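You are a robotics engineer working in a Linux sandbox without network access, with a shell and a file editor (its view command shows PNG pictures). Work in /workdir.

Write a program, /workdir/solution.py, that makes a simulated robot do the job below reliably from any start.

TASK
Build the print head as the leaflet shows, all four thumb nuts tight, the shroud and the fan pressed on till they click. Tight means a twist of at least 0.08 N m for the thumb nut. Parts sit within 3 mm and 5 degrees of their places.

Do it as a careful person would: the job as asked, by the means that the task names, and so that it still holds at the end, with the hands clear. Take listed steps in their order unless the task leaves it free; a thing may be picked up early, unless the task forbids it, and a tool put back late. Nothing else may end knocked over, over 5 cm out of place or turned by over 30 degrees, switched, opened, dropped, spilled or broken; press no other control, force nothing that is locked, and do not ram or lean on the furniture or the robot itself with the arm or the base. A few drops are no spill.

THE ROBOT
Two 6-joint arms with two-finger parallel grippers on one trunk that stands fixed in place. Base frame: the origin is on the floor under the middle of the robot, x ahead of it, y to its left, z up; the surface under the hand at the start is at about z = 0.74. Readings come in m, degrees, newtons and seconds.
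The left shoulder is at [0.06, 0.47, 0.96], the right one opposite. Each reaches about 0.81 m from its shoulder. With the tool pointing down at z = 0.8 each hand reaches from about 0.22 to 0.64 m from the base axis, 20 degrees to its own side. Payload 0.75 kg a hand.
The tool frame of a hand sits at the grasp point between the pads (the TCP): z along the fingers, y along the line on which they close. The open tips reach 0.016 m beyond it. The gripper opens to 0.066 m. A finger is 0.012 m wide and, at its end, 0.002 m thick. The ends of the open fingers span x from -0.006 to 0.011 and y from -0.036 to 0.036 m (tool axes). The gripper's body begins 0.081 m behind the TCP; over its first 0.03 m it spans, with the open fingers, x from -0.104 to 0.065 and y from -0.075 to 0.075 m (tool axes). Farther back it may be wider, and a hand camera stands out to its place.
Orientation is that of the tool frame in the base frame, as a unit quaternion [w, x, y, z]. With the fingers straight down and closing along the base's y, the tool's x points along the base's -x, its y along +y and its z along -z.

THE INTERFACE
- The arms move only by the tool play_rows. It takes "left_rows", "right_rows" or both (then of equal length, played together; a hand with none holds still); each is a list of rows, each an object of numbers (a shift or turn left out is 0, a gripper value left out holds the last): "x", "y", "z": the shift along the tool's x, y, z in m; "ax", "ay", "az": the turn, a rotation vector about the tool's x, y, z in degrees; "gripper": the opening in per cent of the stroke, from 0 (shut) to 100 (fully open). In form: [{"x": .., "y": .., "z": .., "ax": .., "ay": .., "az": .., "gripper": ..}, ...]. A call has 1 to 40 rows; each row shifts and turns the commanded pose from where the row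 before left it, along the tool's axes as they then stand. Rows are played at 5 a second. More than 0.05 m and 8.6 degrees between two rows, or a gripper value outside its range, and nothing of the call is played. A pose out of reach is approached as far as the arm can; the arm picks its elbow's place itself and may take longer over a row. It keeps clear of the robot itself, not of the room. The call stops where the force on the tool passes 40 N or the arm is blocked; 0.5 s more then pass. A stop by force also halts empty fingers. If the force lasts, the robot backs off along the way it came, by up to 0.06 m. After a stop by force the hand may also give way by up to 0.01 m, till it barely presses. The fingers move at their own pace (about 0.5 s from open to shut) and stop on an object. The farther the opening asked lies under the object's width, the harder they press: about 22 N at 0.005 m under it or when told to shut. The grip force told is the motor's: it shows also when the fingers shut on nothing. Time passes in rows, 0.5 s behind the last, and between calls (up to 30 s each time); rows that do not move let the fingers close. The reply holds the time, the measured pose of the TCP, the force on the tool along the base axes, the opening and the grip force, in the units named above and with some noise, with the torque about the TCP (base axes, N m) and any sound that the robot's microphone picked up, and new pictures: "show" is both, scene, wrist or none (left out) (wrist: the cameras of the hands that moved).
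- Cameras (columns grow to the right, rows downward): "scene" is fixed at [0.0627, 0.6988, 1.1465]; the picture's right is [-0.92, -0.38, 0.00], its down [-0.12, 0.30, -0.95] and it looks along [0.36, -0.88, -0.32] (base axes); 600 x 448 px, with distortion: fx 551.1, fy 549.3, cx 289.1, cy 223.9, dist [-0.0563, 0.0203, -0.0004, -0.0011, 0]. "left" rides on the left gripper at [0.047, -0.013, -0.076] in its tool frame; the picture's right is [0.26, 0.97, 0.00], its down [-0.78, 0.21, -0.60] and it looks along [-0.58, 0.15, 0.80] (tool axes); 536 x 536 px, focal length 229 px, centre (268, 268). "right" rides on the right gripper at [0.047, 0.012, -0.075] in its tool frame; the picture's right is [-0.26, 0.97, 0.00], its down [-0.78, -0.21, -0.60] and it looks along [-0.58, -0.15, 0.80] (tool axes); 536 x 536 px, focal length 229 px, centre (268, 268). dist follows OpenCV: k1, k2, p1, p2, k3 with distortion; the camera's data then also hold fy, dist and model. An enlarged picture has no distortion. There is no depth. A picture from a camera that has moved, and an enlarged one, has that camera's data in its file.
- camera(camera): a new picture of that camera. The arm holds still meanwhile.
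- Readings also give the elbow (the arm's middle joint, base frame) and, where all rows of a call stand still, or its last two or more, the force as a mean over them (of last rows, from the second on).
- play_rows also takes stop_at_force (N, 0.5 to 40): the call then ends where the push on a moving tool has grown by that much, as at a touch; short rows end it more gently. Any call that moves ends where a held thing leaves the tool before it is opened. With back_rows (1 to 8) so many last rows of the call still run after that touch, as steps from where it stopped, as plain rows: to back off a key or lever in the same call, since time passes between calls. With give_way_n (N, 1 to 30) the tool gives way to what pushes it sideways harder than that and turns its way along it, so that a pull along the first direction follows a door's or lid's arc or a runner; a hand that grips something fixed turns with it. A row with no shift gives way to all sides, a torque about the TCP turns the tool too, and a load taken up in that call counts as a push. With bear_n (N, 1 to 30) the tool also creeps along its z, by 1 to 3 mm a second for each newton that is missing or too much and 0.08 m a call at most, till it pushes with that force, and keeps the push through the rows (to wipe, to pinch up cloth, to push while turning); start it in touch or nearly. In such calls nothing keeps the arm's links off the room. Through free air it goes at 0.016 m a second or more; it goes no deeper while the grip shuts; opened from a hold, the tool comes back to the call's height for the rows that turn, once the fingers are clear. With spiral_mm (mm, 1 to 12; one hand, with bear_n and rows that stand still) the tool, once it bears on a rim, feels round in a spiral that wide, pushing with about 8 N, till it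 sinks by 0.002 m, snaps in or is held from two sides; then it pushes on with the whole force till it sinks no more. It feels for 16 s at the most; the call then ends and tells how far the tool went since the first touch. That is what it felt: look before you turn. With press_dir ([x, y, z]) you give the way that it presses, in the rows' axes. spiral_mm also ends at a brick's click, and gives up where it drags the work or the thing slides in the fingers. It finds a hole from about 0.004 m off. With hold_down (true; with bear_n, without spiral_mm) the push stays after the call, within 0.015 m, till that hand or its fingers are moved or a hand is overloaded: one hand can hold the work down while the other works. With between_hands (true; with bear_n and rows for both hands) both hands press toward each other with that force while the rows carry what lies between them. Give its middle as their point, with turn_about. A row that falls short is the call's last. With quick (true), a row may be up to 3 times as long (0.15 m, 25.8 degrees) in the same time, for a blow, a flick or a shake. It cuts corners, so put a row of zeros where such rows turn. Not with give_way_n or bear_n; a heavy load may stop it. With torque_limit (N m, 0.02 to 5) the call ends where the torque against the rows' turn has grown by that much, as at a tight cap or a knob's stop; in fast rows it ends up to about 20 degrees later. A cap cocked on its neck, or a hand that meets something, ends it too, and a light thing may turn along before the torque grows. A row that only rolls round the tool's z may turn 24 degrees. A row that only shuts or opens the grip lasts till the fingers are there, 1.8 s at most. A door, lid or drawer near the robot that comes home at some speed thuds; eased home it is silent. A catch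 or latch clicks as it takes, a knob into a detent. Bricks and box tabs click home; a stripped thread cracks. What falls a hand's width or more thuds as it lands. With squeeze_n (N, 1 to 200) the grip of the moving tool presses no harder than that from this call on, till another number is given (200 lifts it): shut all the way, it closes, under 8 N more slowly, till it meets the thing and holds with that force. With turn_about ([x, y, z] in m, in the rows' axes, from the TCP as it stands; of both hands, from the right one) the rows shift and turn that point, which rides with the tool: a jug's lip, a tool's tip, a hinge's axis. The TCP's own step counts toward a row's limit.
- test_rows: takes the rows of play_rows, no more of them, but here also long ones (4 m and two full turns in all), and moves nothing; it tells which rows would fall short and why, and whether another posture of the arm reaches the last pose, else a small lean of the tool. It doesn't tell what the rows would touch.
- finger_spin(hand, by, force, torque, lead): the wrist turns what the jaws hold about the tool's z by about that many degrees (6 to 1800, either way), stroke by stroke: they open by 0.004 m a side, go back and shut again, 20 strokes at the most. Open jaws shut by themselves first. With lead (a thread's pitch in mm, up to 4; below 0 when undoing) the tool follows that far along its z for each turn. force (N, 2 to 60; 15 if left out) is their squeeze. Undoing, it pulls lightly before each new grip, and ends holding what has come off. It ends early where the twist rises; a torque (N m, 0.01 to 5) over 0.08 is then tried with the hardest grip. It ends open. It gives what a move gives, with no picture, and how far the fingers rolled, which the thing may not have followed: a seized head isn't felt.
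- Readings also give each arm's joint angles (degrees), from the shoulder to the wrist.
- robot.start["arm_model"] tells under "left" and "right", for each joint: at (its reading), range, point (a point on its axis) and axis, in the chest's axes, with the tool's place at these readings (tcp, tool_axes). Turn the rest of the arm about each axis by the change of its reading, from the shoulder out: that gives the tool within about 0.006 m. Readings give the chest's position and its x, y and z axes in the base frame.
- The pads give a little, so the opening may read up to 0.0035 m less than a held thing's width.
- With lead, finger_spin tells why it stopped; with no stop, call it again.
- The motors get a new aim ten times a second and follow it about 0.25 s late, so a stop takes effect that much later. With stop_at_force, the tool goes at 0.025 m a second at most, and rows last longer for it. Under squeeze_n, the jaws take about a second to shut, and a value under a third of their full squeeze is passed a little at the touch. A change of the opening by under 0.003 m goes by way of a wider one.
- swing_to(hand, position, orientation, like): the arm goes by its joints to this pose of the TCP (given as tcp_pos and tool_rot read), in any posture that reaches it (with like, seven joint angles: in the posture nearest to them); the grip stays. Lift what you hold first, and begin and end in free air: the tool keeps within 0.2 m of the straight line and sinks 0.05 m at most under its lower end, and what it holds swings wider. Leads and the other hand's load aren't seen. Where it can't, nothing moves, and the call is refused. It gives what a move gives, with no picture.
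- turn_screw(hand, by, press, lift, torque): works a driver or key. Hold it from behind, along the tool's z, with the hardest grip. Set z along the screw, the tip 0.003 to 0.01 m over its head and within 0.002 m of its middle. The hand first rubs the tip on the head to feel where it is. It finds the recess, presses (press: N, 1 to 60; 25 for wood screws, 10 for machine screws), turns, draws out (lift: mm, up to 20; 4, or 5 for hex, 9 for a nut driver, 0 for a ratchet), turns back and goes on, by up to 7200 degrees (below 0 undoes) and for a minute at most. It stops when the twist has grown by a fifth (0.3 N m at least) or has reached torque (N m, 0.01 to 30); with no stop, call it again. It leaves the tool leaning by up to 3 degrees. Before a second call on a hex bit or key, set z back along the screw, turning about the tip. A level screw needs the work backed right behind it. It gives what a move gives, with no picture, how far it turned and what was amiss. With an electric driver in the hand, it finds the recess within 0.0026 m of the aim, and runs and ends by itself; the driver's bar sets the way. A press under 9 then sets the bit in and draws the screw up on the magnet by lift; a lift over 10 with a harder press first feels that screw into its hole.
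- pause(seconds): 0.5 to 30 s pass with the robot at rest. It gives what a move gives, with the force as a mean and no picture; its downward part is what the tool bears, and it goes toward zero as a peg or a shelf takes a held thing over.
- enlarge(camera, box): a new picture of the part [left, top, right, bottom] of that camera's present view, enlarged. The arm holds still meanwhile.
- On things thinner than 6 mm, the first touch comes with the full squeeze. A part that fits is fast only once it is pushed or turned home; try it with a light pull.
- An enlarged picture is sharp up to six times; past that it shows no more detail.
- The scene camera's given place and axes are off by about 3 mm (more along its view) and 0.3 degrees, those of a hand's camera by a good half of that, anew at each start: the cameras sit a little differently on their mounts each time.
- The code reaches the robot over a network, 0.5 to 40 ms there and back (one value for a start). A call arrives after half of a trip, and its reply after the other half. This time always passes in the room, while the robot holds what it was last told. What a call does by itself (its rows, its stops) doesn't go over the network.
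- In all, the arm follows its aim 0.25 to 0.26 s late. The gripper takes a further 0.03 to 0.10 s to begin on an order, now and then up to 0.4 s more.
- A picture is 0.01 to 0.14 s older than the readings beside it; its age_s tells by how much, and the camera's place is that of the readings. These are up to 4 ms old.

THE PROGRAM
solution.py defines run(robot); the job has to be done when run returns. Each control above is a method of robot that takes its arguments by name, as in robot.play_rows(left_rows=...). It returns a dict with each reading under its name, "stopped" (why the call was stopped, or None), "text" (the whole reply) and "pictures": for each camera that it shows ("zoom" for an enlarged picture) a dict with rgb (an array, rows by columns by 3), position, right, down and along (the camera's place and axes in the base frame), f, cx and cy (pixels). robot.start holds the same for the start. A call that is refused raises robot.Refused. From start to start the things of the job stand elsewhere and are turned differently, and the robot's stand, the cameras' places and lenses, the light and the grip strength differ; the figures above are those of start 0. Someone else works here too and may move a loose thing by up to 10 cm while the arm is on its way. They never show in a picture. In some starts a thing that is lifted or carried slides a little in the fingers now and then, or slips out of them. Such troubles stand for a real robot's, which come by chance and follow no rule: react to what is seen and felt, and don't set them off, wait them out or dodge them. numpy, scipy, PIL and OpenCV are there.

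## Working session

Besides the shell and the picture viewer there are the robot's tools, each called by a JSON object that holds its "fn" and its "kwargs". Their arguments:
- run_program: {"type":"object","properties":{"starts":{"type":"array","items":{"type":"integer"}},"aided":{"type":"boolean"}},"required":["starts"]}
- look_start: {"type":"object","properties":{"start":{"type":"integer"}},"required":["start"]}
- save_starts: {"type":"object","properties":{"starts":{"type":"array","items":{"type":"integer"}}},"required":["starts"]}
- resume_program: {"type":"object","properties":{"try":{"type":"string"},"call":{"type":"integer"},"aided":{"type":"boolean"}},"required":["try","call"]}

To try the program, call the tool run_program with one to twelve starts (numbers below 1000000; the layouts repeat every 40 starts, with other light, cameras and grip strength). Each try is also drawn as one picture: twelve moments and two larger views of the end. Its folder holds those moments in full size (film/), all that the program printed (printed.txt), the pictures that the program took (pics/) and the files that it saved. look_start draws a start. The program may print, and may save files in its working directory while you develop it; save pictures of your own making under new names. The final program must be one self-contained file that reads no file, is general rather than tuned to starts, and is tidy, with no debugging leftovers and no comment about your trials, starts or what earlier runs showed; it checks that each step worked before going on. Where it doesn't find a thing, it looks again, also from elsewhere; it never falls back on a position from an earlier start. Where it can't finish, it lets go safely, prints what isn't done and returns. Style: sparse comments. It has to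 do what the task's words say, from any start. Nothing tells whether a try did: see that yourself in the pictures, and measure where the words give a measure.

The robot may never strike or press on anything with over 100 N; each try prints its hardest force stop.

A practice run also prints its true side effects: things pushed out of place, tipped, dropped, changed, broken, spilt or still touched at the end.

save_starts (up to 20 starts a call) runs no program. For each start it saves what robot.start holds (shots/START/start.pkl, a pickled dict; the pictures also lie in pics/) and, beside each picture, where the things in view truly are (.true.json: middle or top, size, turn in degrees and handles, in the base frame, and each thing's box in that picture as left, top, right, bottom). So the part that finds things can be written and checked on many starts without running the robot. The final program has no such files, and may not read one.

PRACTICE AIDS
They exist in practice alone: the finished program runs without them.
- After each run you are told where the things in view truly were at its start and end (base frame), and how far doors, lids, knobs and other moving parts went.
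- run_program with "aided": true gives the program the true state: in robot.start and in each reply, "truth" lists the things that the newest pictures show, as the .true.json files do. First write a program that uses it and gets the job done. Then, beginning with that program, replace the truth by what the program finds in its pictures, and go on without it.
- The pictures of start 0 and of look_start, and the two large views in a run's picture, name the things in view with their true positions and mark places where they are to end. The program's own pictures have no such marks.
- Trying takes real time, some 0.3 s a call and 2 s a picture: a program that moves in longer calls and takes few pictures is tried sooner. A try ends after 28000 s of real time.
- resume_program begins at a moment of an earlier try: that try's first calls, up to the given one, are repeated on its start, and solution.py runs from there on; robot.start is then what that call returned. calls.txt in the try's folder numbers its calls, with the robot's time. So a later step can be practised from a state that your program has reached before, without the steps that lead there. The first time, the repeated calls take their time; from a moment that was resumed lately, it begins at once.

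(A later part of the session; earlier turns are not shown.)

```bash
cd /workdir; ls; wc -l src/*.py tools/*.py; cat src/arm.py
```

```text
cal0.pkl
cal12.pkl
cal5.pkl
exp1.py
exp2.py
exp3.py
fit1.pkl
o1.txt
pics
runs
shots
solution.py
src
start0
tools
view
   265 src/arm.py
   161 src/bench.py
   104 src/debug.py
   103 src/handle.py
   116 src/kin.py
   132 src/models.py
   138 src/plan.py
   187 src/see.py
   122 src/shape.py
   110 src/t1.py
    18 src/t2.py
    19 src/t3.py
   144 src/t4.py
    21 tools/an1.py
    24 tools/an2.py
    20 tools/an3.py
    12 tools/an4.py
    15 tools/an5.py
    15 tools/build.py
    29 tools/dev.py
    40 tools/fake.py
    24 tools/fit1.py
    51 tools/fit2.py
    34 tools/fit3.py
    48 tools/fit4.py
    16 tools/lay.py
    44 tools/meas.py
    16 tools/mont.py
    14 tools/ov.py
    33 tools/par.py
    21 tools/par_mount.py
    22 tools/par_plate.py
    23 tools/par_small.py
    36 tools/rect.py
  2177 total

TABLE = 0.74
STROKE = 0.066
DOWN = np.diag([-1.0, 1, -1])
UP = np.array([0, 0, 1.0])


def shifted(T, d):
    return frame(d) @ T


def turned(yaw):
    return frame(R=rot([0, 0, yaw]))


def heading(T):
    return np.arctan2(T[1, 0], T[0, 0])


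def camera_pose(pic):
    return frame(pic['position'], Rotation.from_matrix(np.array([pic['right'], pic['down'], pic['along']]).T).as_matrix())


def hand_parts(T, width):
    return [(SHAPES['finger+'], T @ frame([0, width / 2, 0])), (SHAPES['finger-'], T @ frame([0, -width / 2, 0]))]


class Filter:
    """A Kalman filter over the errors of both arms and the places of the parts."""

    def __init__(self):
        self.x, self.P = np.zeros(0), np.zeros((0, 0))

    def add(self, mean, sigma):
        n = len(self.x)
        self.x = np.r_[self.x, mean]
        self.P = np.pad(self.P, (0, len(mean)))
        self.P[n:, n:] = np.diag(np.square(sigma))
        return slice(n, len(self.x))

    def reset(self, at, mean, sigma):
        self.x[at], self.P[at], self.P[:, at] = mean, 0, 0
        self.loosen(at, sigma)

    def loosen(self, at, sigma):
        self.P[at, at] += np.diag(np.square(sigma))

    def fade(self, at, keep, sigma):
        self.x[at] *= keep
        self.P[at] *= keep
        self.P[:, at] *= keep
        self.loosen(at, sigma * np.sqrt(1 - keep ** 2))

    def update(self, H, info, pull):
        PH = self.P @ H.T
        K = PH @ np.linalg.inv(np.eye(len(H)) + info @ H @ PH)
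        self.x += K @ pull
        self.P -= K @ info @ PH.T
        self.P = (self.P + self.P.T) / 2


class Arm:
    """One arm: where its hand truly is, and moves that make up for the joints' friction."""

    GIVE = np.radians([0.5, 0.61, 0.27, 1, 0.8, 1])
    LOCAL = np.r_[[0.0009] * 3, [0.004] * 3]

    def __init__(self, robot, side, filt):
        self.robot, self.side, self.filt = robot, side, filt
        self.chain = Chain(robot.start, side)
        self.sign = 1 if side == 'left' else -1
        self.shoulder = self.chain.points[1]
        self.take(robot.start)
        self.q_seen = self.q
        self.q_mid = self.chain.ik(frame([0.42, 0.18 * self.sign, TABLE + 0.06], rot([0, 0, -0.7 * self.sign]) @ DOWN), self.q)
        self.mid, self.J_mid = self.chain.jacobian(self.q_mid)
        self.offsets = filt.add(np.zeros(6), np.radians([0.7, 0.7, 1.2, 2.5, 2.5, 3]))
        self.shift = filt.add(np.zeros(3), [0.004] * 3)
        self.mounting = filt.add(np.zeros(6), [0.0008] * 3 + [0.003] * 3)
        self.local = filt.add(np.zeros(6), self.LOCAL)
        pic = robot.start['pictures'][side]
        self.eye = inv(self.chain.fk(self.q)) @ camera_pose(pic)
        self.lens = pic['f'], np.array([pic['cx'], pic['cy']]), np.array(pic['rgb'].shape[1::-1])
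        self.wood, self.held, self.parked = None, None, False

    def model(self):
        x = self.filt.x
        dq, local, mount = x[self.offsets], x[self.local], x[self.mounting]
        shift = x[self.shift] + local[:3] + self.mid[:3, 3] - self.chain.fk(self.q_mid + dq)[:3, 3]
        return dq, shift, rot(local[3:]), frame(mount[:3], rot(mount[3:]))

    def pose(self, q=None):
        dq, shift, R, mount = self.model()
        T = self.chain.fk((self.q if q is None else q) + dq)
        return frame(T[:3, 3] + shift, R @ T[:3, :3]) @ mount

    def slopes(self, point):
        """How the hand's true pose, taken at a point, changes with the filter's state."""
        T, J = self.chain.jacobian(self.q + self.filt.x[self.offsets])
        H = np.zeros((6, len(self.filt.x)))
        H[:, self.offsets] = J
        H[:3, self.offsets] -= self.J_mid[:3]
        H[:3, self.shift] = np.eye(3)
        H[:, self.mounting] = np.kron(np.eye(2), T[:3, :3])
        H[:, self.local] = np.eye(6)
        H[:3] += np.cross(H[3:].T, point - T[:3, 3]).T
        return H

    def solve(self, goal, margin=0.0):
        """Joint readings that bring the hand to a true pose, or None."""
        dq, shift, R, mount = self.model()
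        T = goal @ inv(mount)
        q = self.chain.closed_ik(frame(T[:3, 3] - shift, R.T @ T[:3, :3]), margin)
        if q is None:
            return None
        q = q - dq
        q[5] = (q[5] + np.pi) % (2 * np.pi) - np.pi
        room = np.minimum(q - self.chain.limits[:, 0], self.chain.limits[:, 1] - q)
        return q if room.min() > 0.03 + 10 * margin else None

    def take(self, reply):
        """Keep the readings; the torques tell how far each joint's command is ahead of it."""
        side = self.side
        self.q, self.width = self.chain.read(reply, side), reply[side + '_grip_width']
        self.force = np.array(reply.get(side + '_mean force', reply[side + '_force']))
        _, points, axes = self.chain.links(self.q)
        self.slack = -self.GIVE * np.r_[np.cross(axes, points[4] - points)[:3] @ self.force, axes[3:] @ reply[side + '_ft_torque']]
        return reply

    def dead_band(self, q):
        """How far each joint's command must lead, backward and forward, for it to slide."""
        r = self.lever(q)
        return np.radians([[-0.125, -0.49 - 2.26 * r, -0.41, -0.07, -0.22, -0.04], [0.125, 0.275 + 1.34 * r, 0.3, 0.07, 0.22, 0.04]])

    def lever(self, q):
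        points = self.chain.links(q)[1]
        return np.linalg.norm((points[4] - points[1])[:2])

    @property
    def press(self):
        """The force with which the hand bears down, once it has been sent downward."""
        return (self.slack[1] - self.dead_band(self.q)[1, 1]) / self.GIVE[1] / self.lever(self.q)

    def play(self, rows, **kw):
        return self.take(self.robot.play_rows(**{self.side + '_rows': rows}, **kw))

    def follow(self, path, grip=None, still=3, push=0.0, **kw):
        """Go through joint readings, one to a row, and end bearing down with push; each joint is led by its dead band."""
        slack, last = self.slack, self.q
        aims = [self.q + slack]
        for q in path:
            going = np.abs(q - last) > np.radians(0.03)
            slack = np.where(going, np.where(q > last, *self.dead_band(q)[::-1]), slack)
            last = np.where(going, q, last)
            aims.append(last + slack)
        if push:
            aims[-1] = aims[-1] - self.GIVE * self.chain.jacobian(last)[1][2] * push
        rows = []
        for a, b in zip(aims, aims[1:]):
            e = gap(self.chain.fk(b), self.chain.fk(a))
            n = int(max(np.linalg.norm(e[:3]) / 0.046, np.linalg.norm(e[3:]) / 0.145)) + 1
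            poses = [self.chain.fk(q) for q in np.linspace(a, b, n + 1)]
            for A, B in zip(poses, poses[1:]):
                D = inv(A) @ B
                rows.append(dict(zip(('x', 'y', 'z', 'ax', 'ay', 'az'), np.r_[D[:3, 3], np.degrees(rotvec(D[:3, :3]))].tolist())))
        if grip is not None:
            rows[0]['gripper'] = float(np.clip(grip / STROKE * 100, 0, 100))
        rows += [{}] * still
        self.parked = False
        for i in range(0, len(rows), 40):
            if self.play(rows[i:i + 40], **kw)['stopped']:
                print('  STOP', self.side, self.robot.last['stopped'])  #DBG
                return False
        return True

    def line(self, goal, step=0.015, start=None):
        """Joint readings along a straight line to a true pose."""
        start = self.pose() if start is None else start
        e = gap(goal, start)
        n = int(max(np.linalg.norm(e[:3]) / step, np.linalg.norm(e[3:]) / 0.12)) + 1
        path = [self.solve(frame(start[:3, 3] + e[:3] * t, rot(e[3:] * t) @ start[:3, :3])) for t in np.arange(1, n + 1) / n]
        return [q for q in path if q is not None]

    def move(self, goal, step=0.015, **kw):
        path = self.line(goal, step)
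        return bool(path) and self.follow(path, **kw)

    def miss(self, goal, point):
        now = self.pose()
        return np.r_[apply(goal, point) - apply(now, point), gap(goal, now)[3:]]

    def nudge(self, goal, point):
        """A small level correction, made with the joints that have little friction."""
        T, J = self.chain.jacobian(self.q)
        J[:3] += np.cross(J[3:].T, T[:3, :3] @ point).T
        w, free = np.r_[5000, 5000, 0, 100, 100, 300], [0, 3, 4, 5]
        A = np.vstack([J[:, free] * w[:, None], np.diag([300, 100, 100, 60])])
        q = self.q.copy()
        q[free] += np.linalg.lstsq(A, np.r_[self.miss(goal, point) * w, np.zeros(4)], rcond=None)[0]
        return self.follow([q])

    def settle(self, goal, point, across=0.0007, height=0.0015, lean=0.025, tries=8):
        for left in range(tries, -1, -1):
            e = self.miss(goal, point)
            print('    settle', (e * MM).round(2))  #DBG
            level = abs(e[2]) < height and np.abs(e[3:]).max() < lean
            if level and np.hypot(*e[:2]) < across:
                return True
            if left:
                self.nudge(goal, point) if level and np.hypot(*e[:2]) < 0.003 else self.move(goal)
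        return False

    def jaws(self, width, **kw):
        return self.play([{'gripper': float(np.clip(width / STROKE * 100, 0, 100))}, {}, {}], **kw)

    def picture(self, box=None):
        if box is None:
            pic = self.robot.camera(camera=self.side)['pictures'][self.side]
        else:
            pic = self.robot.enlarge(camera=self.side, box=[int(v) for v in box])['pictures']['zoom']
        e = gap(self.chain.fk(self.q), self.chain.fk(self.q_seen))
        keep = np.exp(-np.linalg.norm(e[:3]) / 0.15 - np.linalg.norm(e[3:]) / 2 - 0.01)
        self.filt.fade(self.local, keep, self.LOCAL)
        self.q_seen = self.q
        view = View(pic, self.pose() @ self.eye, self.wood)
        if self.wood is None and box is None:
            self.wood = view.wood
        return view

    def box_around(self, points, least=80):
        """A square of the hand's picture that holds points given in the hand's frame."""
        c = apply(inv(self.eye), points)
        f, centre, size = self.lens
        uv = c[:, :2] / c[:, 2:] * f + centre
        half = min(max(least / 2, np.ptp(uv, axis=0).max() / 2 + 10), size.min() / 2)
        mid = np.clip((uv.min(0) + uv.max(0)) / 2, half, size - half)
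        return np.r_[mid - half, mid + half]

    def blockers(self, T=None, margin=0.001):
        T = self.pose() if T is None else T
        out = [(shape, F, margin) for shape, F in hand_parts(T, self.width)]
        if self.held:
            out.append((self.held.shape, T @ self.held.grip, 0.0015))
        return out

    def fit_fingers(self, views):
        """Find how the camera truly sits to the fingers, from pictures of the open hand."""
        tips = Shape.joined([(shape, T) for shape, T in hand_parts(np.eye(4), STROKE)])
        tips.weight = tips.weight * (tips.pts[:, 2] > -0.025)
        fits = []
        for view in views:
            T, view.T = view.T, self.eye
            tries = []
            for z in (-0.004, 0, 0.004):
                for x, y in ((0, 0), (0.002, 0), (-0.002, 0), (0, 0.002), (0, -0.002)):
                    body = Body(tips, np.eye(4), spread([0.003] * 3 + [0.001] * 3))
                    body.T = frame([x - z / 2, y, z])
                    tries.append(refine(view, body))
            fits.append(max(tries, key=lambda b: b.score))
            view.T = T
        best = max(b.score for b in fits)
        error = np.median([gap(b.T, np.eye(4)) for b in fits if b.score > best - 0.1], axis=0)
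        print('fingers', self.side, [round(b.score, 2) for b in fits], (np.array([b.T[:3, 3] for b in fits]) * 1000).round(1).tolist())  #DBG
        self.eye = inv(frame(error[:3], rot(error[3:]))) @ self.eye
```

```bash
cd /workdir; cat src/kin.py src/shape.py src/models.py
```

```text
import numpy as np
from scipy.spatial.transform import Rotation


def rot(v):
    v = np.asarray(v, float)
    a = np.sqrt(v @ v)
    if a < 1e-12:
        return np.eye(3)
    x, y, z = v / a
    K = np.array([[0, -z, y], [z, 0, -x], [-y, x, 0]])
    return np.eye(3) + np.sin(a) * K + (1 - np.cos(a)) * K @ K


def rotvec(R):
    return Rotation.from_matrix(R).as_rotvec()


def frame(p=(0, 0, 0), R=None):
    T = np.eye(4)
    T[:3, 3] = p
    if R is not None:
        T[:3, :3] = R
    return T


def inv(T):
    return frame(-T[:3, :3].T @ T[:3, 3], T[:3, :3].T)


def apply(T, pts):
    return np.asarray(pts, float) @ T[:3, :3].T + T[:3, 3]


def gap(A, B):
    return np.r_[A[:3, 3] - B[:3, 3], rotvec(A[:3, :3] @ B[:3, :3].T)]


class Chain:
    def __init__(self, start, side):
        m = start['arm_model'][side]
        self.used = [0, 1, 3, 4, 5, 6]
        chest = np.array(start['chest position'])
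        self.q0 = np.radians(m['at'])[self.used]
        self.limits = np.radians(m['range'])[self.used]
        self.points = np.array(m['point'])[self.used] + chest
        self.axes = np.array(m['axis'])[self.used]
        self.axes /= np.linalg.norm(self.axes, axis=1)[:, None]
        self.home = frame(m['tcp'] + chest, Rotation.from_matrix(np.array(m['tool_axes']).T).as_matrix())
        S, E, W = self.points[[1, 2, 4]]
        self.upper, self.fore, self.hand = (np.linalg.norm(v) for v in (E - S, W - E, self.home[:3, 3] - W))
        self.stretch = self.upper + self.fore

    def links(self, q):
        T, points, axes = np.eye(4), [], []
        for p, a, d in zip(self.points, self.axes, q - self.q0):
            points.append(apply(T, p))
            axes.append(T[:3, :3] @ a)
            R = rot(a * d)
            T = T @ frame(p - R @ p, R)
        return T @ self.home, np.array(points), np.array(axes)

    def fk(self, q):
        return self.links(q)[0]

    def jacobian(self, q):
        T, points, axes = self.links(q)
        return T, np.vstack([np.cross(axes, T[:3, 3] - points).T, axes.T])

    def ik(self, goal, q):
        q = q.copy()
        for _ in range(40):
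            T, J = self.jacobian(q)
            e = gap(goal, T)
            if np.abs(e).max() < 1e-6:
                break
            step = np.linalg.solve(J.T @ J + 1e-6 * np.eye(6), J.T @ e)
            q += step * min(1, 0.3 / np.abs(step).max())
        return q

    def closed_ik(self, goal, margin):
        """The elbow-up posture with an unrolled forearm; None where the wrist is out of reach."""
        S, W, upper, fore = self.points[1], self.points[4], self.upper, self.fore
        to = goal[:3, 3] - goal[:3, 2] * self.hand - S
        if not 0.2 < np.linalg.norm(to) < self.stretch - 0.004 - margin:
            return None

        def angles(v):
            d = np.linalg.norm(v)
            lift = np.arcsin(v[2] / d) + np.arccos((upper ** 2 + d * d - fore ** 2) / (2 * upper * d))
            return np.array([np.arctan2(v[1], v[0]) * self.axes[0, 2], -lift, -np.arccos((upper ** 2 + fore ** 2 - d * d) / (2 * upper * fore))])

        q = self.q0.copy()
        q[:3] += angles(to) - angles(W - S)
        q[3] = 0
        T, _, axes = self.links(q)
        for j, k in ((4, 2), (5, 0)):
            a, b = (v - axes[j] * (v @ axes[j]) for v in (T[:3, k], goal[:3, k]))
            q[j] += np.arctan2(axes[j] @ np.cross(a, b), a @ b)
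            T, _, axes = self.links(q)
        q = self.ik(goal, q)
        return q if np.abs(gap(goal, self.fk(q))).max() < 1e-4 else None

    def read(self, reply, side):
        """Joint angles from a reply, sharpened by the finer reading of the TCP."""
        coarse = np.radians(reply[side + '_joint angles'])[self.used]
        T, J = self.jacobian(coarse)
        w = np.r_[[1 / 1e-4] * 3, [1 / 1e-3] * 3, [1 / 7e-4] * 6]
        b = np.r_[gap(read_pose(reply, side), T), np.zeros(6)]
        return coarse + np.linalg.lstsq(np.vstack([J, np.eye(6)]) * w[:, None], b * w, rcond=None)[0]


def read_pose(reply, side):
    w, x, y, z = reply[side + '_tool_rot']
    return frame(reply[side + '_tcp_pos'], Rotation.from_quat([x, y, z, w]).as_matrix())

import cv2
from scipy.spatial import ConvexHull


class Shape:
    """Convex solids (mm) with points along their edges, for matching against pictures."""

    def __init__(self, step=1.5):
        self.step, self.solids, self.rows, self.colours = step, [], [], []

    def line(self, a, b, n1, n2, sharp=True, weight=1.0):
        length = np.linalg.norm(b - a)
        count = max(1, round(length / self.step))
        for t in (np.arange(count) + 0.5) / count:
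            self.rows.append(np.r_[a + t * (b - a), (b - a) / length, n1, n2, sharp, weight, len(self.solids)])

    def solid(self, corners, weight=1.0, inner=1.0):
        corners = np.array(corners, float)
        hull = ConvexHull(corners)
        planes, face = np.unique(hull.equations.round(4) + 0.0, axis=0, return_inverse=True)
        face = face.ravel()
        for i, others in enumerate(hull.neighbors if weight else []):
            for k, j in enumerate(others):
                n1, n2 = planes[face[i], :3], planes[face[j], :3]
                if i < j and n1 @ n2 < 0.9995:
                    a, b = corners[np.delete(hull.simplices[i], k)]
                    self.line(a, b, n1, n2, inner * (n1 @ n2 < 0.85), weight)
        centre = corners.mean(0)
        self.solids.append((planes, centre, np.linalg.norm(corners - centre, axis=1).max(), corners[hull.vertices]))

    def prism(self, outline, z0, z1, **kw):
        self.solid([(x, y, z) for x, y in outline for z in (z0, z1)], **kw)

    def box(self, x0, x1, y0, y1, z0, z1, **kw):
        self.prism([(x0, y0), (x1, y0), (x1, y1), (x0, y1)], z0, z1, **kw)

    def lathe(self, profile, at=(0, 0), sides=24, axis='z', **kw):
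        pts = np.array([(*p, h) for r, h in profile for p in circle(r, at, sides)])
        self.solid(pts if axis == 'z' else pts[:, [0, 2, 1]], **kw)

    def mark(self, outline, z, weight=1.0):
        pts = np.array([(x, y, z) for x, y in outline], float)
        up = np.array([0, 0, 1.0])
        for a, b in zip(pts, np.roll(pts, 1, 0)):
            self.line(a, b, up, up, True, weight)
            for row in self.rows[-max(1, round(np.linalg.norm(b - a) / self.step)):]:
                row[-1] = -1

    def done(self):
        rows = np.array(self.rows)
        for k, (planes, *_) in enumerate(self.solids):
            depth = (rows[:, :3] @ planes[:, :3].T + planes[:, 3]).max(1)
            rows = rows[(depth > 0.05) | (rows[:, -1] == k) | (rows[:, -1] < 0)]
        self.pts, self.dirs, self.n1, self.n2 = rows[:, :3] / 1000, rows[:, 3:6], rows[:, 6:9], rows[:, 9:12]
        self.sharp, self.weight = rows[:, 12], rows[:, 13]
        self.solids = [(p * [1, 1, 1, 0.001], c / 1000, r / 1000, v / 1000) for p, c, r, v in self.solids]
        return self.measured()

    @staticmethod
    def joined(pieces):
        s = Shape()
        s.pts = np.vstack([apply(T, p.pts) for p, T in pieces])
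        s.dirs, s.n1, s.n2 = (np.vstack([getattr(p, k) @ T[:3, :3].T for p, T in pieces]) for k in ('dirs', 'n1', 'n2'))
        s.sharp, s.weight = (np.concatenate([getattr(p, k) for p, _ in pieces]) for k in ('sharp', 'weight'))
        s.solids = [(planes @ inv(T), apply(T, c), r, apply(T, v)) for p, T in pieces for planes, c, r, v in p.solids]
        s.colours = [(name, apply(T, np.array(at) / 1000) * 1000) for p, T in pieces for name, at in p.colours]
        return s.measured()

    def measured(self):
        self.corners = np.vstack([s[3] for s in self.solids])
        self.centre = (self.corners.min(0) + self.corners.max(0)) / 2
        self.radius = np.linalg.norm(self.corners - self.centre, axis=1).max()
        return self

    def hides(self, eye, pts, margin=0.0):
        """Which of the points lie behind this shape, seen from the eye (both in its frame)."""
        hidden = np.zeros(len(pts), bool)
        rays = pts - eye
        length = np.linalg.norm(rays, axis=1)
        rays = rays / length[:, None]
        for planes, centre, radius, _ in self.solids:
            c = centre - eye
            near = np.flatnonzero(~hidden & (c @ c - (rays @ c) ** 2 < (radius + abs(margin)) ** 2))
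            if len(near):
                slope = rays[near] @ planes[:, :3].T
                with np.errstate(divide='ignore', invalid='ignore'):
                    t = (margin - planes[:, 3] - planes[:, :3] @ eye) / slope
                enter = np.where(slope < 0, t, 0).max(1)
                leave = np.where(slope > 0, t, np.inf).min(1)
                hidden[near] = enter < np.minimum(leave, length[near] - max(2 * margin, 0))
        return hidden

    def distance(self, pts, within=0.02):
        """A lower bound of the distance from the nearest of the points to this shape."""
        least = within
        for planes, centre, radius, _ in self.solids:
            near = pts[((pts - centre) ** 2).sum(1) < (radius + within) ** 2]
            if len(near):
                least = min(least, (near @ planes[:, :3].T + planes[:, 3]).max(1).min())
        return least


def clearance(a, Ta, b, Tb, within=0.02):
    M = inv(Ta) @ Tb
    if np.linalg.norm(apply(M, b.centre) - a.centre) > a.radius + b.radius + within:
        return within
    return min(a.distance(apply(M, b.pts), within), b.distance(apply(inv(M), a.pts), within))


def circle(r, at=(0, 0), sides=24):
    a = np.arange(sides) * 2 * np.pi / sides
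    r = r * (1 + (np.pi / sides) ** 2 / 2 * (sides > 8))
    return np.c_[at[0] + r * np.cos(a), at[1] + r * np.sin(a)]


def rounded(x0, x1, y0, y1, r):
    out = []
    for k, (x, y) in enumerate([(x1 - r, y1 - r), (x0 + r, y1 - r), (x0 + r, y0 + r), (x1 - r, y0 + r)]):
        a = (k + np.linspace(0, 1, 5)) * np.pi / 2
        out += list(np.c_[x + r * np.cos(a), y + r * np.sin(a)])
    return out


POSTS = np.array([(-40, 30), (40, 30), (-40, -30), (40, -30)])
DECK, POST_TOP = 6, 41


def plate_shape():
    s = Shape(2.5)
    s.prism(rounded(-54, 54, -44, 44, 5.9), DECK - 1.8, DECK, inner=0.3)
    s.box(-16, 16, 34.3, 42.8, DECK, DECK + 8.9)
    for at in POSTS:
        s.lathe([(2.5, DECK), (2.5, POST_TOP - 1.5), (1.4, POST_TOP)], at, 12, inner=0)
        s.mark(circle(1.4, at, 8), POST_TOP, 0.4)
    s.colours = [('dark', [(x, y, DECK) for x in (-45, -20, 0, 20, 45) for y in (-35, -12, 12)]),
                 ('red', [(x, 39, DECK + 8.9) for x in (-10, 0, 10)])]
    return s


def round_shape():
    s = Shape(1.5)
    s.lathe([(5.5, 0), (6, 0.5), (6, 8.5)], inner=0)
    s.mark(circle(5.5), 9)
    s.mark(circle(3.3), 9, 0.8)
    s.mark(circle(2.8), 8.5, 0.4)
    s.colours = [('grey', [(*p, 9) for p in circle(4.4, sides=8)])]
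    return s


def hex_shape():
    s = Shape(1.5)
    s.lathe([(6.9, 0), (6.9, 9)], sides=6)
    s.mark(circle(3), 9, 0.7)
    s.colours = [('brass', [(*p, 9) for p in circle(4.5, sides=8)])]
    return s


def wheel_shape():
    s = Shape(2)
    s.lathe([(9.9, 0), (12, 1.9), (12, 8.1), (9.9, 10)], inner=0)
    s.mark(circle(8.05), 10)
    s.mark(circle(3.3), 10, 0.5)
    s.colours = [('dark', [(*p, 9.5) for p in circle(10.2, sides=8)]), ('grey', [(*p, 10) for p in circle(5.6, sides=8)])]
    return s


def nut_shape():
    s = Shape(2)
    s.lathe([(9.7, 0), (9.7, 10)], weight=0.6)
    s.mark(circle(4.3), 10, 1.5)
    s.colours = [('blue', [(*p, 10) for p in circle(7, sides=8)])]
    return s


def mount_shape():
    s = Shape(2.5)
    s.prism(rounded(-52, 52, 20, 40, 3), 4, 8, inner=0.4)
    s.prism(rounded(-52, 52, -40, -20, 3), 4, 8, inner=0.4)
    s.box(-23, 23, -22, 22, 4, 8, inner=0.4)
    for at in POSTS:
        s.lathe([(5, 0), (5, 4)], at, 8, weight=0)
        s.mark(circle(2.8, at, 16), 8)
    rail = [(11.3, 8), (14.9, 8), (11.3, 16.3), (14.9, 16.3), (12.3, 18), (13.9, 18)]
    for k in (-1, 1):
        s.solid([(k * x, y, z) for y in (-8, 19.2) for x, z in rail], weight=0.3, inner=0.5)
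        s.solid([(k * x, y, z) for z, d in ((8, 0), (23.3, 0), (25.7, 1.2))
                 for x in (6.3 + d, 17) for y in (23.6 + d, 28.8 - d)], weight=0.4)
    s.box(-6.3, 6.3, 23.6, 28.8, 8, 13, weight=0)
    s.colours = [('orange', [(x, y, 8) for x in (-48, -28, 0, 28, 48) for y in (-34, -25, 35)] + [(19, 0, 8), (-19, 0, 8)])]
    return s


def hotend_shape():
    s = Shape(2)
    s.box(-11, 11, -10.8, 15, 0, 22, inner=0.3, weight=0.6)
    s.solid([(x * (10 - 0.8 * (i != 0)), -20.75 + y * (6.25 - 0.8 * (i != 1)), 11 + z * (7.5 - 0.8 * (i != 2)))
             for x in (-1, 1) for y in (-1, 1) for z in (-1, 1) for i in range(3)], inner=0)
    for r0, r1, y0, y1, weight, inner in [(0.5, 2.6, -34, -31.2, 0.5, 0), (3.8, 3.8, -31.2, -27, 0.5, 0), (8, 8, 15, 20.2, 0.5, 0.3),
                                          (6, 6, 20.2, 26.2, 0.5, 0), (8, 8, 26.2, 30, 0.7, 0.3), (3.2, 3.2, 30, 34, 1, 0)]:
        s.lathe([(r0, y0), (r1, y1)], (0, 11), 16, 'y', weight=weight, inner=inner)
    s.colours = [('red', [(x, y, 18.5) for x in (-6, 0, 6) for y in (-23, -19)]),
                 ('grey', [(x, y, 22) for x in (-6, 0, 6) for y in (-6, 2, 10)])]
    return s


def shroud_shape():
    s = Shape(2.5)
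    s.box(-23, 23, -23, 23, 23, 26, inner=0.5)
    s.mark(circle(14, sides=32), 26)
    for k in (-1, 1):
        s.box(k * 15, k * 20, -23, 23, 0, 23, inner=0.4)
        for j in (-1, 1):
            s.box(k * 20.6, k * 23, j * 12.3, j * 23, 26, 31, inner=0.3)
            s.box(k * 12.3, k * 23, j * 20.6, j * 23, 26, 31, inner=0.3)
    s.colours = [('teal', [(*p, 26) for p in circle(18, sides=12)])]
    return s


def fan_shape():
    s = Shape(2.5)
    s.prism(rounded(-20, 20, -20, 20, 3), 0, 10, inner=0.4)
    s.mark(circle(9, sides=32), 10)
    s.mark(circle(18.4, sides=32), 10, 0.3)
    for k in (-1, 1):
        for j in (-1, 1):
            s.mark(circle(1.6, (16 * k, 16 * j), 10), 10, 0.3)
    s.colours = [('dark', [(*p, 10) for p in circle(16, sides=12)]), ('light', [(*p, 10) for p in circle(5, sides=6)])]
    return s


def finger_shape(k):
    s = Shape(2)
    tip = [(x, y, 16) for x in (-1.3, 8.5) for y in (0.2, 2.3)]
    root = [(21.4, 4.8, -40), (-19.7, 4.8, -40), (21.1, 22, -40), (-18, 22, -40)]
    s.solid([(x, k * y, z) for x, y, z in tip + root], inner=0)
    bow = [(21, -40), (29, -47), (31.5, -54), (30, -61), (24, -68), (21, -95), (-26, -95), (-26, -57), (-19, -40)]
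    s.solid([(x, k * y, z) for x, z in bow for y in (4.5 - (z + 40) * 0.08, 25)], weight=0)
    return s


def palm_shape():
    s = Shape(8)
    s.box(-30, 30, -75, 75, -200, -81)
    s.box(25, 65, -28, 28, -111, -66)
    s.box(-112, -25, -28, 28, -165, -81)
    return s


SHAPES = {name: s.done() for name, s in {
    'plate': plate_shape(), 'round': round_shape(), 'hex': hex_shape(),
    'wheel': wheel_shape(), 'nut': nut_shape(), 'mount': mount_shape(), 'hotend': hotend_shape(),
    'shroud': shroud_shape(), 'fan': fan_shape(), 'finger+': finger_shape(1), 'finger-': finger_shape(-1),
    'palm': palm_shape()}.items()}
```

```bash
cd /workdir; cat src/see.py src/plan.py
```

```text
def woodiness(rgb):
    r, g, b = np.moveaxis(rgb.astype(np.float32) + 1, -1, 0)
    return (r > 60) & (r < 252) & (g / r > 0.66) & (g / r < 0.97) & (b / g > 0.5) & (b / g < 0.88)


class View:
    """One picture, with the camera's pose T in the frame that bodies are given in."""

    def __init__(self, pic, T, wood=None):
        self.rgb, self.T, self.maps = pic['rgb'], T, {}
        self.f, self.c = pic['f'], np.array([pic['cx'], pic['cy']]) - 0.5
        self.size = np.array(self.rgb.shape[1::-1])
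        small = self.rgb[::4, ::4]
        mask = woodiness(small)
        if wood is None:
            wood = np.median(small[mask], axis=0) if mask.sum() > 200 else np.array([170.0, 140, 100])
        level = np.median(small[mask][:, 1]) if mask.sum() > 500 else wood[1]
        self.wood = wood * level / wood[1]
        self.norm = cv2.GaussianBlur(self.rgb.astype(np.float32), (0, 0), 0.7) / self.wood.astype(np.float32)
        self.feature = cv2.transform(self.norm, np.float32([[0.25, 0.3, 0.15], [1.3, -1.3, 0], [0, 0.8, -0.8]]))

    @property
    def bare(self):
        r, g, b = np.moveaxis(self.norm + 1e-3, -1, 0)
        return (g > 0.35) & (g < 1.5) & (np.abs(r / g - 1) < 0.11) & (np.abs(b / g - 1) < 0.15)

    def project(self, pts):
        c = (pts - self.T[:3, 3]) @ self.T[:3, :3]
        return c[..., :2] / np.maximum(c[..., 2:], 1e-4) * self.f + self.c, c

    def ray(self, uv):
        uv = np.asarray(uv, float)
        return np.concatenate([(uv - self.c) / self.f, np.ones(uv.shape[:-1] + (1,))], -1) @ self.T[:3, :3].T

    def on_plane(self, uv, z):
        d = self.ray(uv)
        return self.T[:3, 3] + d * (z - self.T[2, 3]) / d[..., 2:]

    def sample(self, image, uv):
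        uv = uv.astype(np.float32)
        return cv2.remap(image, uv[..., 0], uv[..., 1], cv2.INTER_LINEAR, borderMode=cv2.BORDER_REPLICATE)

    def open_to(self, pts, blockers, border=3):
        uv, c = self.project(pts)
        ok = (c[:, 2] > 0.02) & (uv > border).all(1) & (uv < self.size - 1 - border).all(1)
        for shape, T, margin in blockers:
            if ok.any():
                Ti = inv(T)
                ok[ok] = ~shape.hides(apply(Ti, self.T[:3, 3]), apply(Ti, pts[ok]), margin)
        return ok

    def edges(self, shape, T, blockers=(), limit=400):
        """The edge points of a shape that show in this picture, with their weights."""
        eye = apply(inv(T), self.T[:3, 3])
        look = eye - shape.pts
        f1, f2 = (look * shape.n1).sum(1) > 0, (look * shape.n2).sum(1) > 0
        weight = shape.weight * np.where(f1 != f2, 1, shape.sharp * f1)
        idx = np.flatnonzero(weight > 0)
        idx = idx[self.open_to(apply(T, shape.pts[idx]), [(shape, T, -0.00012), *blockers])]
        if len(idx) > limit:
            idx = idx[np.linspace(0, len(idx) - 1, limit).astype(int)]
        return idx, weight[idx]

    def normals(self, shape, T, idx):
        pts = apply(T, shape.pts[idx])
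        uv, c = self.project(pts)
        t = self.project(pts + shape.dirs[idx] @ T[:3, :3].T * 1e-4)[0] - uv
        t /= np.linalg.norm(t, axis=1)[:, None] + 1e-12
        return pts, uv, c, np.c_[-t[:, 1], t[:, 0]]

    def nearest_edge(self, uv, n, reach):
        """Offset along each normal to the likeliest edge, and its strength."""
        k = int(np.ceil(reach)) + 2
        d = np.arange(-k, k + 1)
        line = uv[:, None] + d[None, :, None] * n[:, None]
        side = (n[:, ::-1] * [1, -1])[:, None]
        a, b, c = (self.sample(self.feature, line + s * side) for s in (-1, 0, 1))
        mean = (a + b + c) / 3
        g = np.linalg.norm(mean[:, 2:] - mean[:, :-2], axis=2) / 2
        along = np.linalg.norm(c - a, axis=2)[:, 2:-2] / 2
        mid = g[:, 1:-1]
        peak = (mid >= g[:, :-2]) & (mid > g[:, 2:]) & (mid > along)
        score = peak * mid / (mid + 0.06) * np.exp(-(d[2:-2] / reach) ** 2)
        j, i = score.argmax(1), np.arange(len(uv))
        lo, top, hi = g[i, j], g[i, j + 1], g[i, j + 2]
        shift = np.clip(0.5 * (lo - hi) / np.minimum(lo - 2 * top + hi, -1e-9), -0.5, 0.5)
        return d[2:-2][j] + shift, top * peak[i, j]

    def responses(self, blur):
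        if blur in self.maps:
            return self.maps[blur]
        gx, gy = (cv2.Sobel(self.feature, cv2.CV_32F, *d, ksize=3) / 8 for d in ((1, 0), (0, 1)))
        xx, xy, yy = (gx * gx).sum(2), (gx * gy).sum(2), (gy * gy).sum(2)
        total = xx + yy
        strength = total / (total + 0.025 ** 2) / (total + 1e-9)
        maps = []
        for a in np.arange(8) * np.pi / 8:
            fit = np.maximum((xx - yy) * np.float32(np.cos(2 * a)) + 2 * xy * np.float32(np.sin(2 * a)), 0) * strength
            maps.append(cv2.GaussianBlur(fit, (0, 0), blur))
        self.maps[blur] = np.array(maps)
        return self.maps[blur]


def search(view, shape, poses, reach, blockers=(), blur=1.0):
    """Slide each pose over the picture by up to reach pixels; gives (score, pose index, pixel shift), best first."""
    maps = np.pad(view.responses(blur), ((0, 0), (reach, reach), (reach, reach)))
    found = []
    for k, T in enumerate(poses):
        idx, w = view.edges(shape, T, blockers, 140)
        if len(idx) < 10:
            continue
        _, uv, _, n = view.normals(shape, T, idx)
        bins = np.round(np.arctan2(n[:, 1], n[:, 0]) * 8 / np.pi).astype(int) % 8
        total = np.zeros((2 * reach + 1,) * 2, np.float32)
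        for (u, v), b, wi in zip(np.round(uv).astype(int), bins, w):
            total += np.float32(wi) * maps[b, v:v + 2 * reach + 1, u:u + 2 * reach + 1]
        _, best, _, at = cv2.minMaxLoc(total)
        found.append((best / w.sum(), k, np.array(at) - reach))
    return sorted(found, key=lambda f: -f[0])


class Body:
    """A shape at a pose, with the covariance of that pose (shift and turn about its origin)."""

    def __init__(self, shape, T, cov, blockers=()):
        self.shape, self.T, self.prior, self.blockers = shape, T.copy(), T.copy(), blockers
        self.root = np.linalg.cholesky(cov + 1e-12 * np.eye(6))
        self.score, self.count = 0.0, 0


def spread(sigma, T=np.eye(4)):
    B = np.kron(np.eye(2), T[:3, :3]) * sigma
    return B @ B.T


def edge_terms(view, shape, T, idx, weight, reach):
    """Residuals (px), their weights, and their slopes for a shift and a turn of the shape about its origin."""
    pts, uv, c, n = view.normals(shape, T, idx)
    offset, strength = view.nearest_edge(uv, n, reach)
    g = np.c_[n, -(n * c[:, :2]).sum(1) / c[:, 2]] * view.f / c[:, 2:] @ view.T[:3, :3].T
    w = weight * strength ** 2 / (strength ** 2 + 0.02 ** 2)
    return offset, w, np.c_[g, np.cross(pts - T[:3, 3], g)]


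def refine(view, body, reaches=(5, 4, 3, 2, 2)):
    """Fit a body to the picture's edges; body.score is the share of them that is found."""
    for step, reach in enumerate(reaches):
        if step in (0, 2):
            idx, weight = view.edges(body.shape, body.T, body.blockers)
        body.count = len(idx)
        if len(idx) < 8:
            body.score = 0.0
            return body
        r, w, slopes = edge_terms(view, body.shape, body.T, idx, weight, reach)
        J, pull = slopes @ body.root, np.linalg.solve(body.root, gap(body.prior, body.T))
        x = np.zeros(6)
        for scale in (reach, reach / 2, reach / 3):
            robust = w / (1 + ((r - J @ x) / scale) ** 2) ** 2
            x = np.linalg.solve(J.T @ (J * robust[:, None]) + np.eye(6), J.T @ (robust * r) + pull)
        d = body.root @ x
        body.T = frame(body.T[:3, 3] + d[:3], rot(d[3:]) @ body.T[:3, :3])
        r = r - J @ x
    body.score = float((w * np.exp(-(r / (1 + view.f / 900)) ** 2)).sum() / weight.sum())
    body.info, body.pull = slopes.T @ (slopes * robust[:, None]), slopes.T @ (robust * r)
    body.surprise = float((np.linalg.solve(body.root, gap(body.T, body.prior)) ** 2).sum())
    return body


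def locate(view, shape, T, cov, blockers=(), turns=(0,)):
    """The best fit of a shape near the pose T."""
    centre = apply(T, shape.centre)
    uv, c = view.project(centre)
    sway = np.sqrt(np.linalg.eigvalsh(cov[:3, :3])[-1]) * view.f / max(c[2], 0.05)
    starts = [T]
    if sway > 1.2 or len(turns) > 1:
        poses = [T @ frame(R=rot([0, 0, a])) for a in turns]
        found = search(view, shape, poses, int(np.clip(3 * sway + 2, 4, 60)), blockers, 1 + view.f / 900)
        for _, k, shift in found[:3]:
            starts.append(frame(view.ray(uv + shift) * c[2] + view.T[:3, 3] - centre) @ poses[k])
    fits = []
    for start in starts:
        body = Body(shape, T, cov, blockers)
        body.T = start
        fits.append(refine(view, body))
    return max(fits, key=lambda b: b.score and b.score - 0.003 * b.surprise)



PAD = np.array([0.0035, 0, 0.012])
TIPS = np.array([(x, 0, 0.016) for x in (-0.0013, 0.0085)])
PASS = {'plate': 0.42, 'mount': 0.45, 'hotend': 0.35, 'shroud': 0.45, 'fan': 0.45, 'wheel': 0.5, 'nut': 0.5, 'round': 0.45, 'hex': 0.45}
ROUND = ('round', 'wheel', 'nut')
ANY = range(0, 360, 15)
# Where the fingers may close on each kind: place (mm), headings (degrees), width and height of the tips (mm).
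GRIPS = {
    'round': [((0, 0), ANY, 12, 1.5)],
    'hex': [((0, 0), range(0, 360, 60), 12, 1.5)],
    'wheel': [((0, 0), ANY, 24, 2)],
    'nut': [((0, 0), ANY, 19.4, 2.5)],
    'mount': [((0, 4), (90, 270), 29.8, 10)],
    'hotend': [((0, 2), (90, 270), 22, 12)],
    'shroud': [((0, 0), range(0, 360, 90), 46, 19)],
    'fan': [((0, 0), range(0, 360, 90), 40, 3)],
    'plate': [(at, ANY, 5, DECK + 8) for at in POSTS],
}
TURNS = {'round': ANY, 'hex': ANY, 'wheel': ANY, 'nut': ANY, 'mount': [0], 'hotend': [0], 'shroud': [0, 180], 'fan': range(0, 360, 90)}
STEEPEST = {'round': 20, 'hex': 20, 'wheel': 20, 'nut': 0, 'mount': 20, 'hotend': 20, 'shroud': 10, 'fan': 10}


class Grasp:
    """A pose of the hand in a part's frame."""

    def __init__(self, kind, at, yaw, width, height, tilt):
        R = rot([0, 0, np.radians(yaw)]) @ rot([0, -np.radians(tilt), 0]) @ DOWN
        pad = R @ (PAD - [0.002 * (kind == 'nut' and not tilt), 0, 0])
        self.T = frame([at[0] / 1000 - pad[0], at[1] / 1000 - pad[1], height / 1000 - (TIPS @ R[2]).min()], R)
        self.width, self.tilt = width / 1000, tilt
        self.opening = min(self.width + 0.018, STROKE)
        self.cost = (tilt / 15) ** 2 + 0.3 * (tilt != 0)


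def grasps(kind, steepest):
    tilts = [t for t in (0, 10, -10, 20, -20, 30, -30, 38, 45) if abs(t) <= steepest]
    return [Grasp(kind, at, yaw, width, height, tilt) for at, yaws, width, height in GRIPS[kind] for yaw in yaws for tilt in tilts]


def strain(arm, T):
    """A quick measure of how awkward poses are for an arm."""
    out = T[..., :3, 3] - T[..., :3, 2] * arm.chain.hand - arm.shoulder
    length = np.linalg.norm(out, axis=-1)
    spare = arm.chain.stretch - length
    x, y = -T[..., 0, 0], -T[..., 1, 0]
    roll = np.arctan2(out[..., 0] * y - out[..., 1] * x, out[..., 0] * x + out[..., 1] * y)
    return np.where((spare > 0.012) & (length > 0.27), 0.04 / np.maximum(spare, 0.01) + 0.12 * roll ** 2, np.inf)


def workable(bench, arm, T, width, part, cache):
    """The added cost of a pose once reach and neighbours are checked; infinite where it won't do."""
    key = (arm.side, round(width, 4), *np.round(T[:3] + 1e-7, 4).ravel())
    if key not in cache:
        cache[key] = np.inf
        if all(arm.solve(shifted(T, UP * z), 0.006) is not None for z in (0, 0.045)):
            room = bench.room(shifted(T, UP * 0.003), width, part)
            if room > 0.002:
                cache[key] = 0.012 / room - 1
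    return cache[key]


def plan_move(bench, part, seats, steepest, cache, worth=None, limit=np.inf):
    """The best (cost, arm, grasp, seat) that takes a part to one of the seats; worth adds a cost by the hand's poses there."""
    options, source, choices = [], part.T, grasps(part.kind, steepest)
    for arm in bench.arms:
        for grasp in choices:
            first = grasp.cost + strain(arm, source @ grasp.T) + 0.15 * arm.parked
            if first < limit:
                ends = seats @ grasp.T
                costs = first + strain(arm, ends) + (worth(ends) if worth else 0)
                options += [(costs[i], arm, grasp, seats[i]) for i in np.argsort(costs)[:12] if costs[i] < limit]
    best = None
    for cost, arm, grasp, seat in sorted(options, key=lambda o: o[0]):
        if cost >= limit:
            break
        cost += workable(bench, arm, source @ grasp.T, grasp.opening, part, cache)
        if cost < limit:
            cost += workable(bench, arm, seat @ grasp.T, grasp.width + 0.008, part, cache)
        if cost < limit and min(clearance(shape, F, part.shape, np.eye(4)) for shape, F in
                                hand_parts(grasp.T, grasp.opening) + [(SHAPES['palm'], grasp.T)]) > 0.002:
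            limit, best = cost, (cost, arm, grasp, seat)
    return best


def upright(arm, points, height):
    """The strain of a hand that points straight down over these places."""
    poses = np.tile(np.eye(4), (len(points), 1, 1))
    out = points[:, :2] - arm.shoulder[:2]
    poses[:, :2, 0], poses[:, 2, 2] = -out, -1
    poses[:, :2, 3], poses[:, 2, 3] = points[:, :2], TABLE + height
    return strain(arm, poses)


def outline(part, T):
    return cv2.convexHull(apply(T, part.shape.corners)[:, :2].astype(np.float32))[:, 0]


def apart(hull, points):
    """How far points lie outside a convex outline, at the least."""
    side = np.roll(hull, -1, 0) - hull
    normal = side[:, ::-1] * [1, -1] / (np.linalg.norm(side, axis=1)[:, None] + 1e-12)
    return (points @ normal.T - (normal * hull).sum(1)).max(1)


def plate_places(bench):
    """Places for the plate where the hands reach its posts well, each with the parts in its way; best first."""
    plate, places = bench.plate, []
    others = [(p, outline(p, p.T)) for p in bench.lying(plate)]
    poses = [frame([x, y, TABLE]) @ turned(heading(plate.T) + a) for x in np.arange(0.28, 0.47, 0.01)
             for y in np.arange(-0.2, 0.201, 0.0125) for a in np.radians([0, -22, 22])]
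    for T in [plate.T] + poses:
        points = apply(T, np.c_[np.vstack([POSTS, [0, 0]]), np.zeros(5)] / 1000)
        costs = np.array([upright(arm, points, 0.09) for arm in bench.arms])
        cost = costs.min(0).sum() + 0.5 * np.minimum(costs.max(0), 3).sum() + 1.5 * (not np.allclose(T, plate.T))
        hull = outline(plate, T)
        if cost < np.inf and bench.table.holds(hull, 0.012):
            gaps = [(p, min(apart(hull, edge).min(), apart(edge, hull).min())) for p, edge in others]
            blocking = [p for p, d in gaps if d < 0.014]
            cost += sum(0.7 + 20 * p.shape.radius for p in blocking) + sum(0.3 for _, d in gaps if 0.014 <= d < 0.03)
            places.append((cost, T, blocking))
    return sorted(places, key=lambda o: o[0])


def plan_relay(bench, part, arms, keep_free=None):
    """A move that lays a part down clear of the rest, where one of these arms reaches it well."""
    points = np.array([(x, y, TABLE) for x in np.arange(0.2, 0.6, 0.0125) for y in np.arange(-0.36, 0.361, 0.0125)])
    span = np.linalg.norm(part.shape.corners[:, :2], axis=1).max()
    hulls = [outline(p, p.T) for p in bench.lying(part)] + ([] if keep_free is None else [keep_free])
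    free = np.min([apart(hull, points[:, :2]) for hull in hulls] + [bench.table.margin(points) + 0.006], axis=0) - span
    costs = np.min([upright(arm, points, 0.06) for arm in arms], axis=0) * 3 + 2 * np.linalg.norm(points - part.T[:3, 3], axis=1)
    costs = np.where(free > 0.016, costs + 0.03 / np.clip(free, 0.01, 0.04), np.inf)
    turns = np.array([turned(heading(part.T) + a) for a in np.radians(range(0, 360, 20))])
    keep = np.flatnonzero(costs < np.inf)
    if not len(keep):
        return None
    seats = np.concatenate([frame(points[i]) @ turns for i in keep])
    return plan_move(bench, part, seats, 45, {}, lambda _: np.repeat(costs[keep], len(turns)))
```

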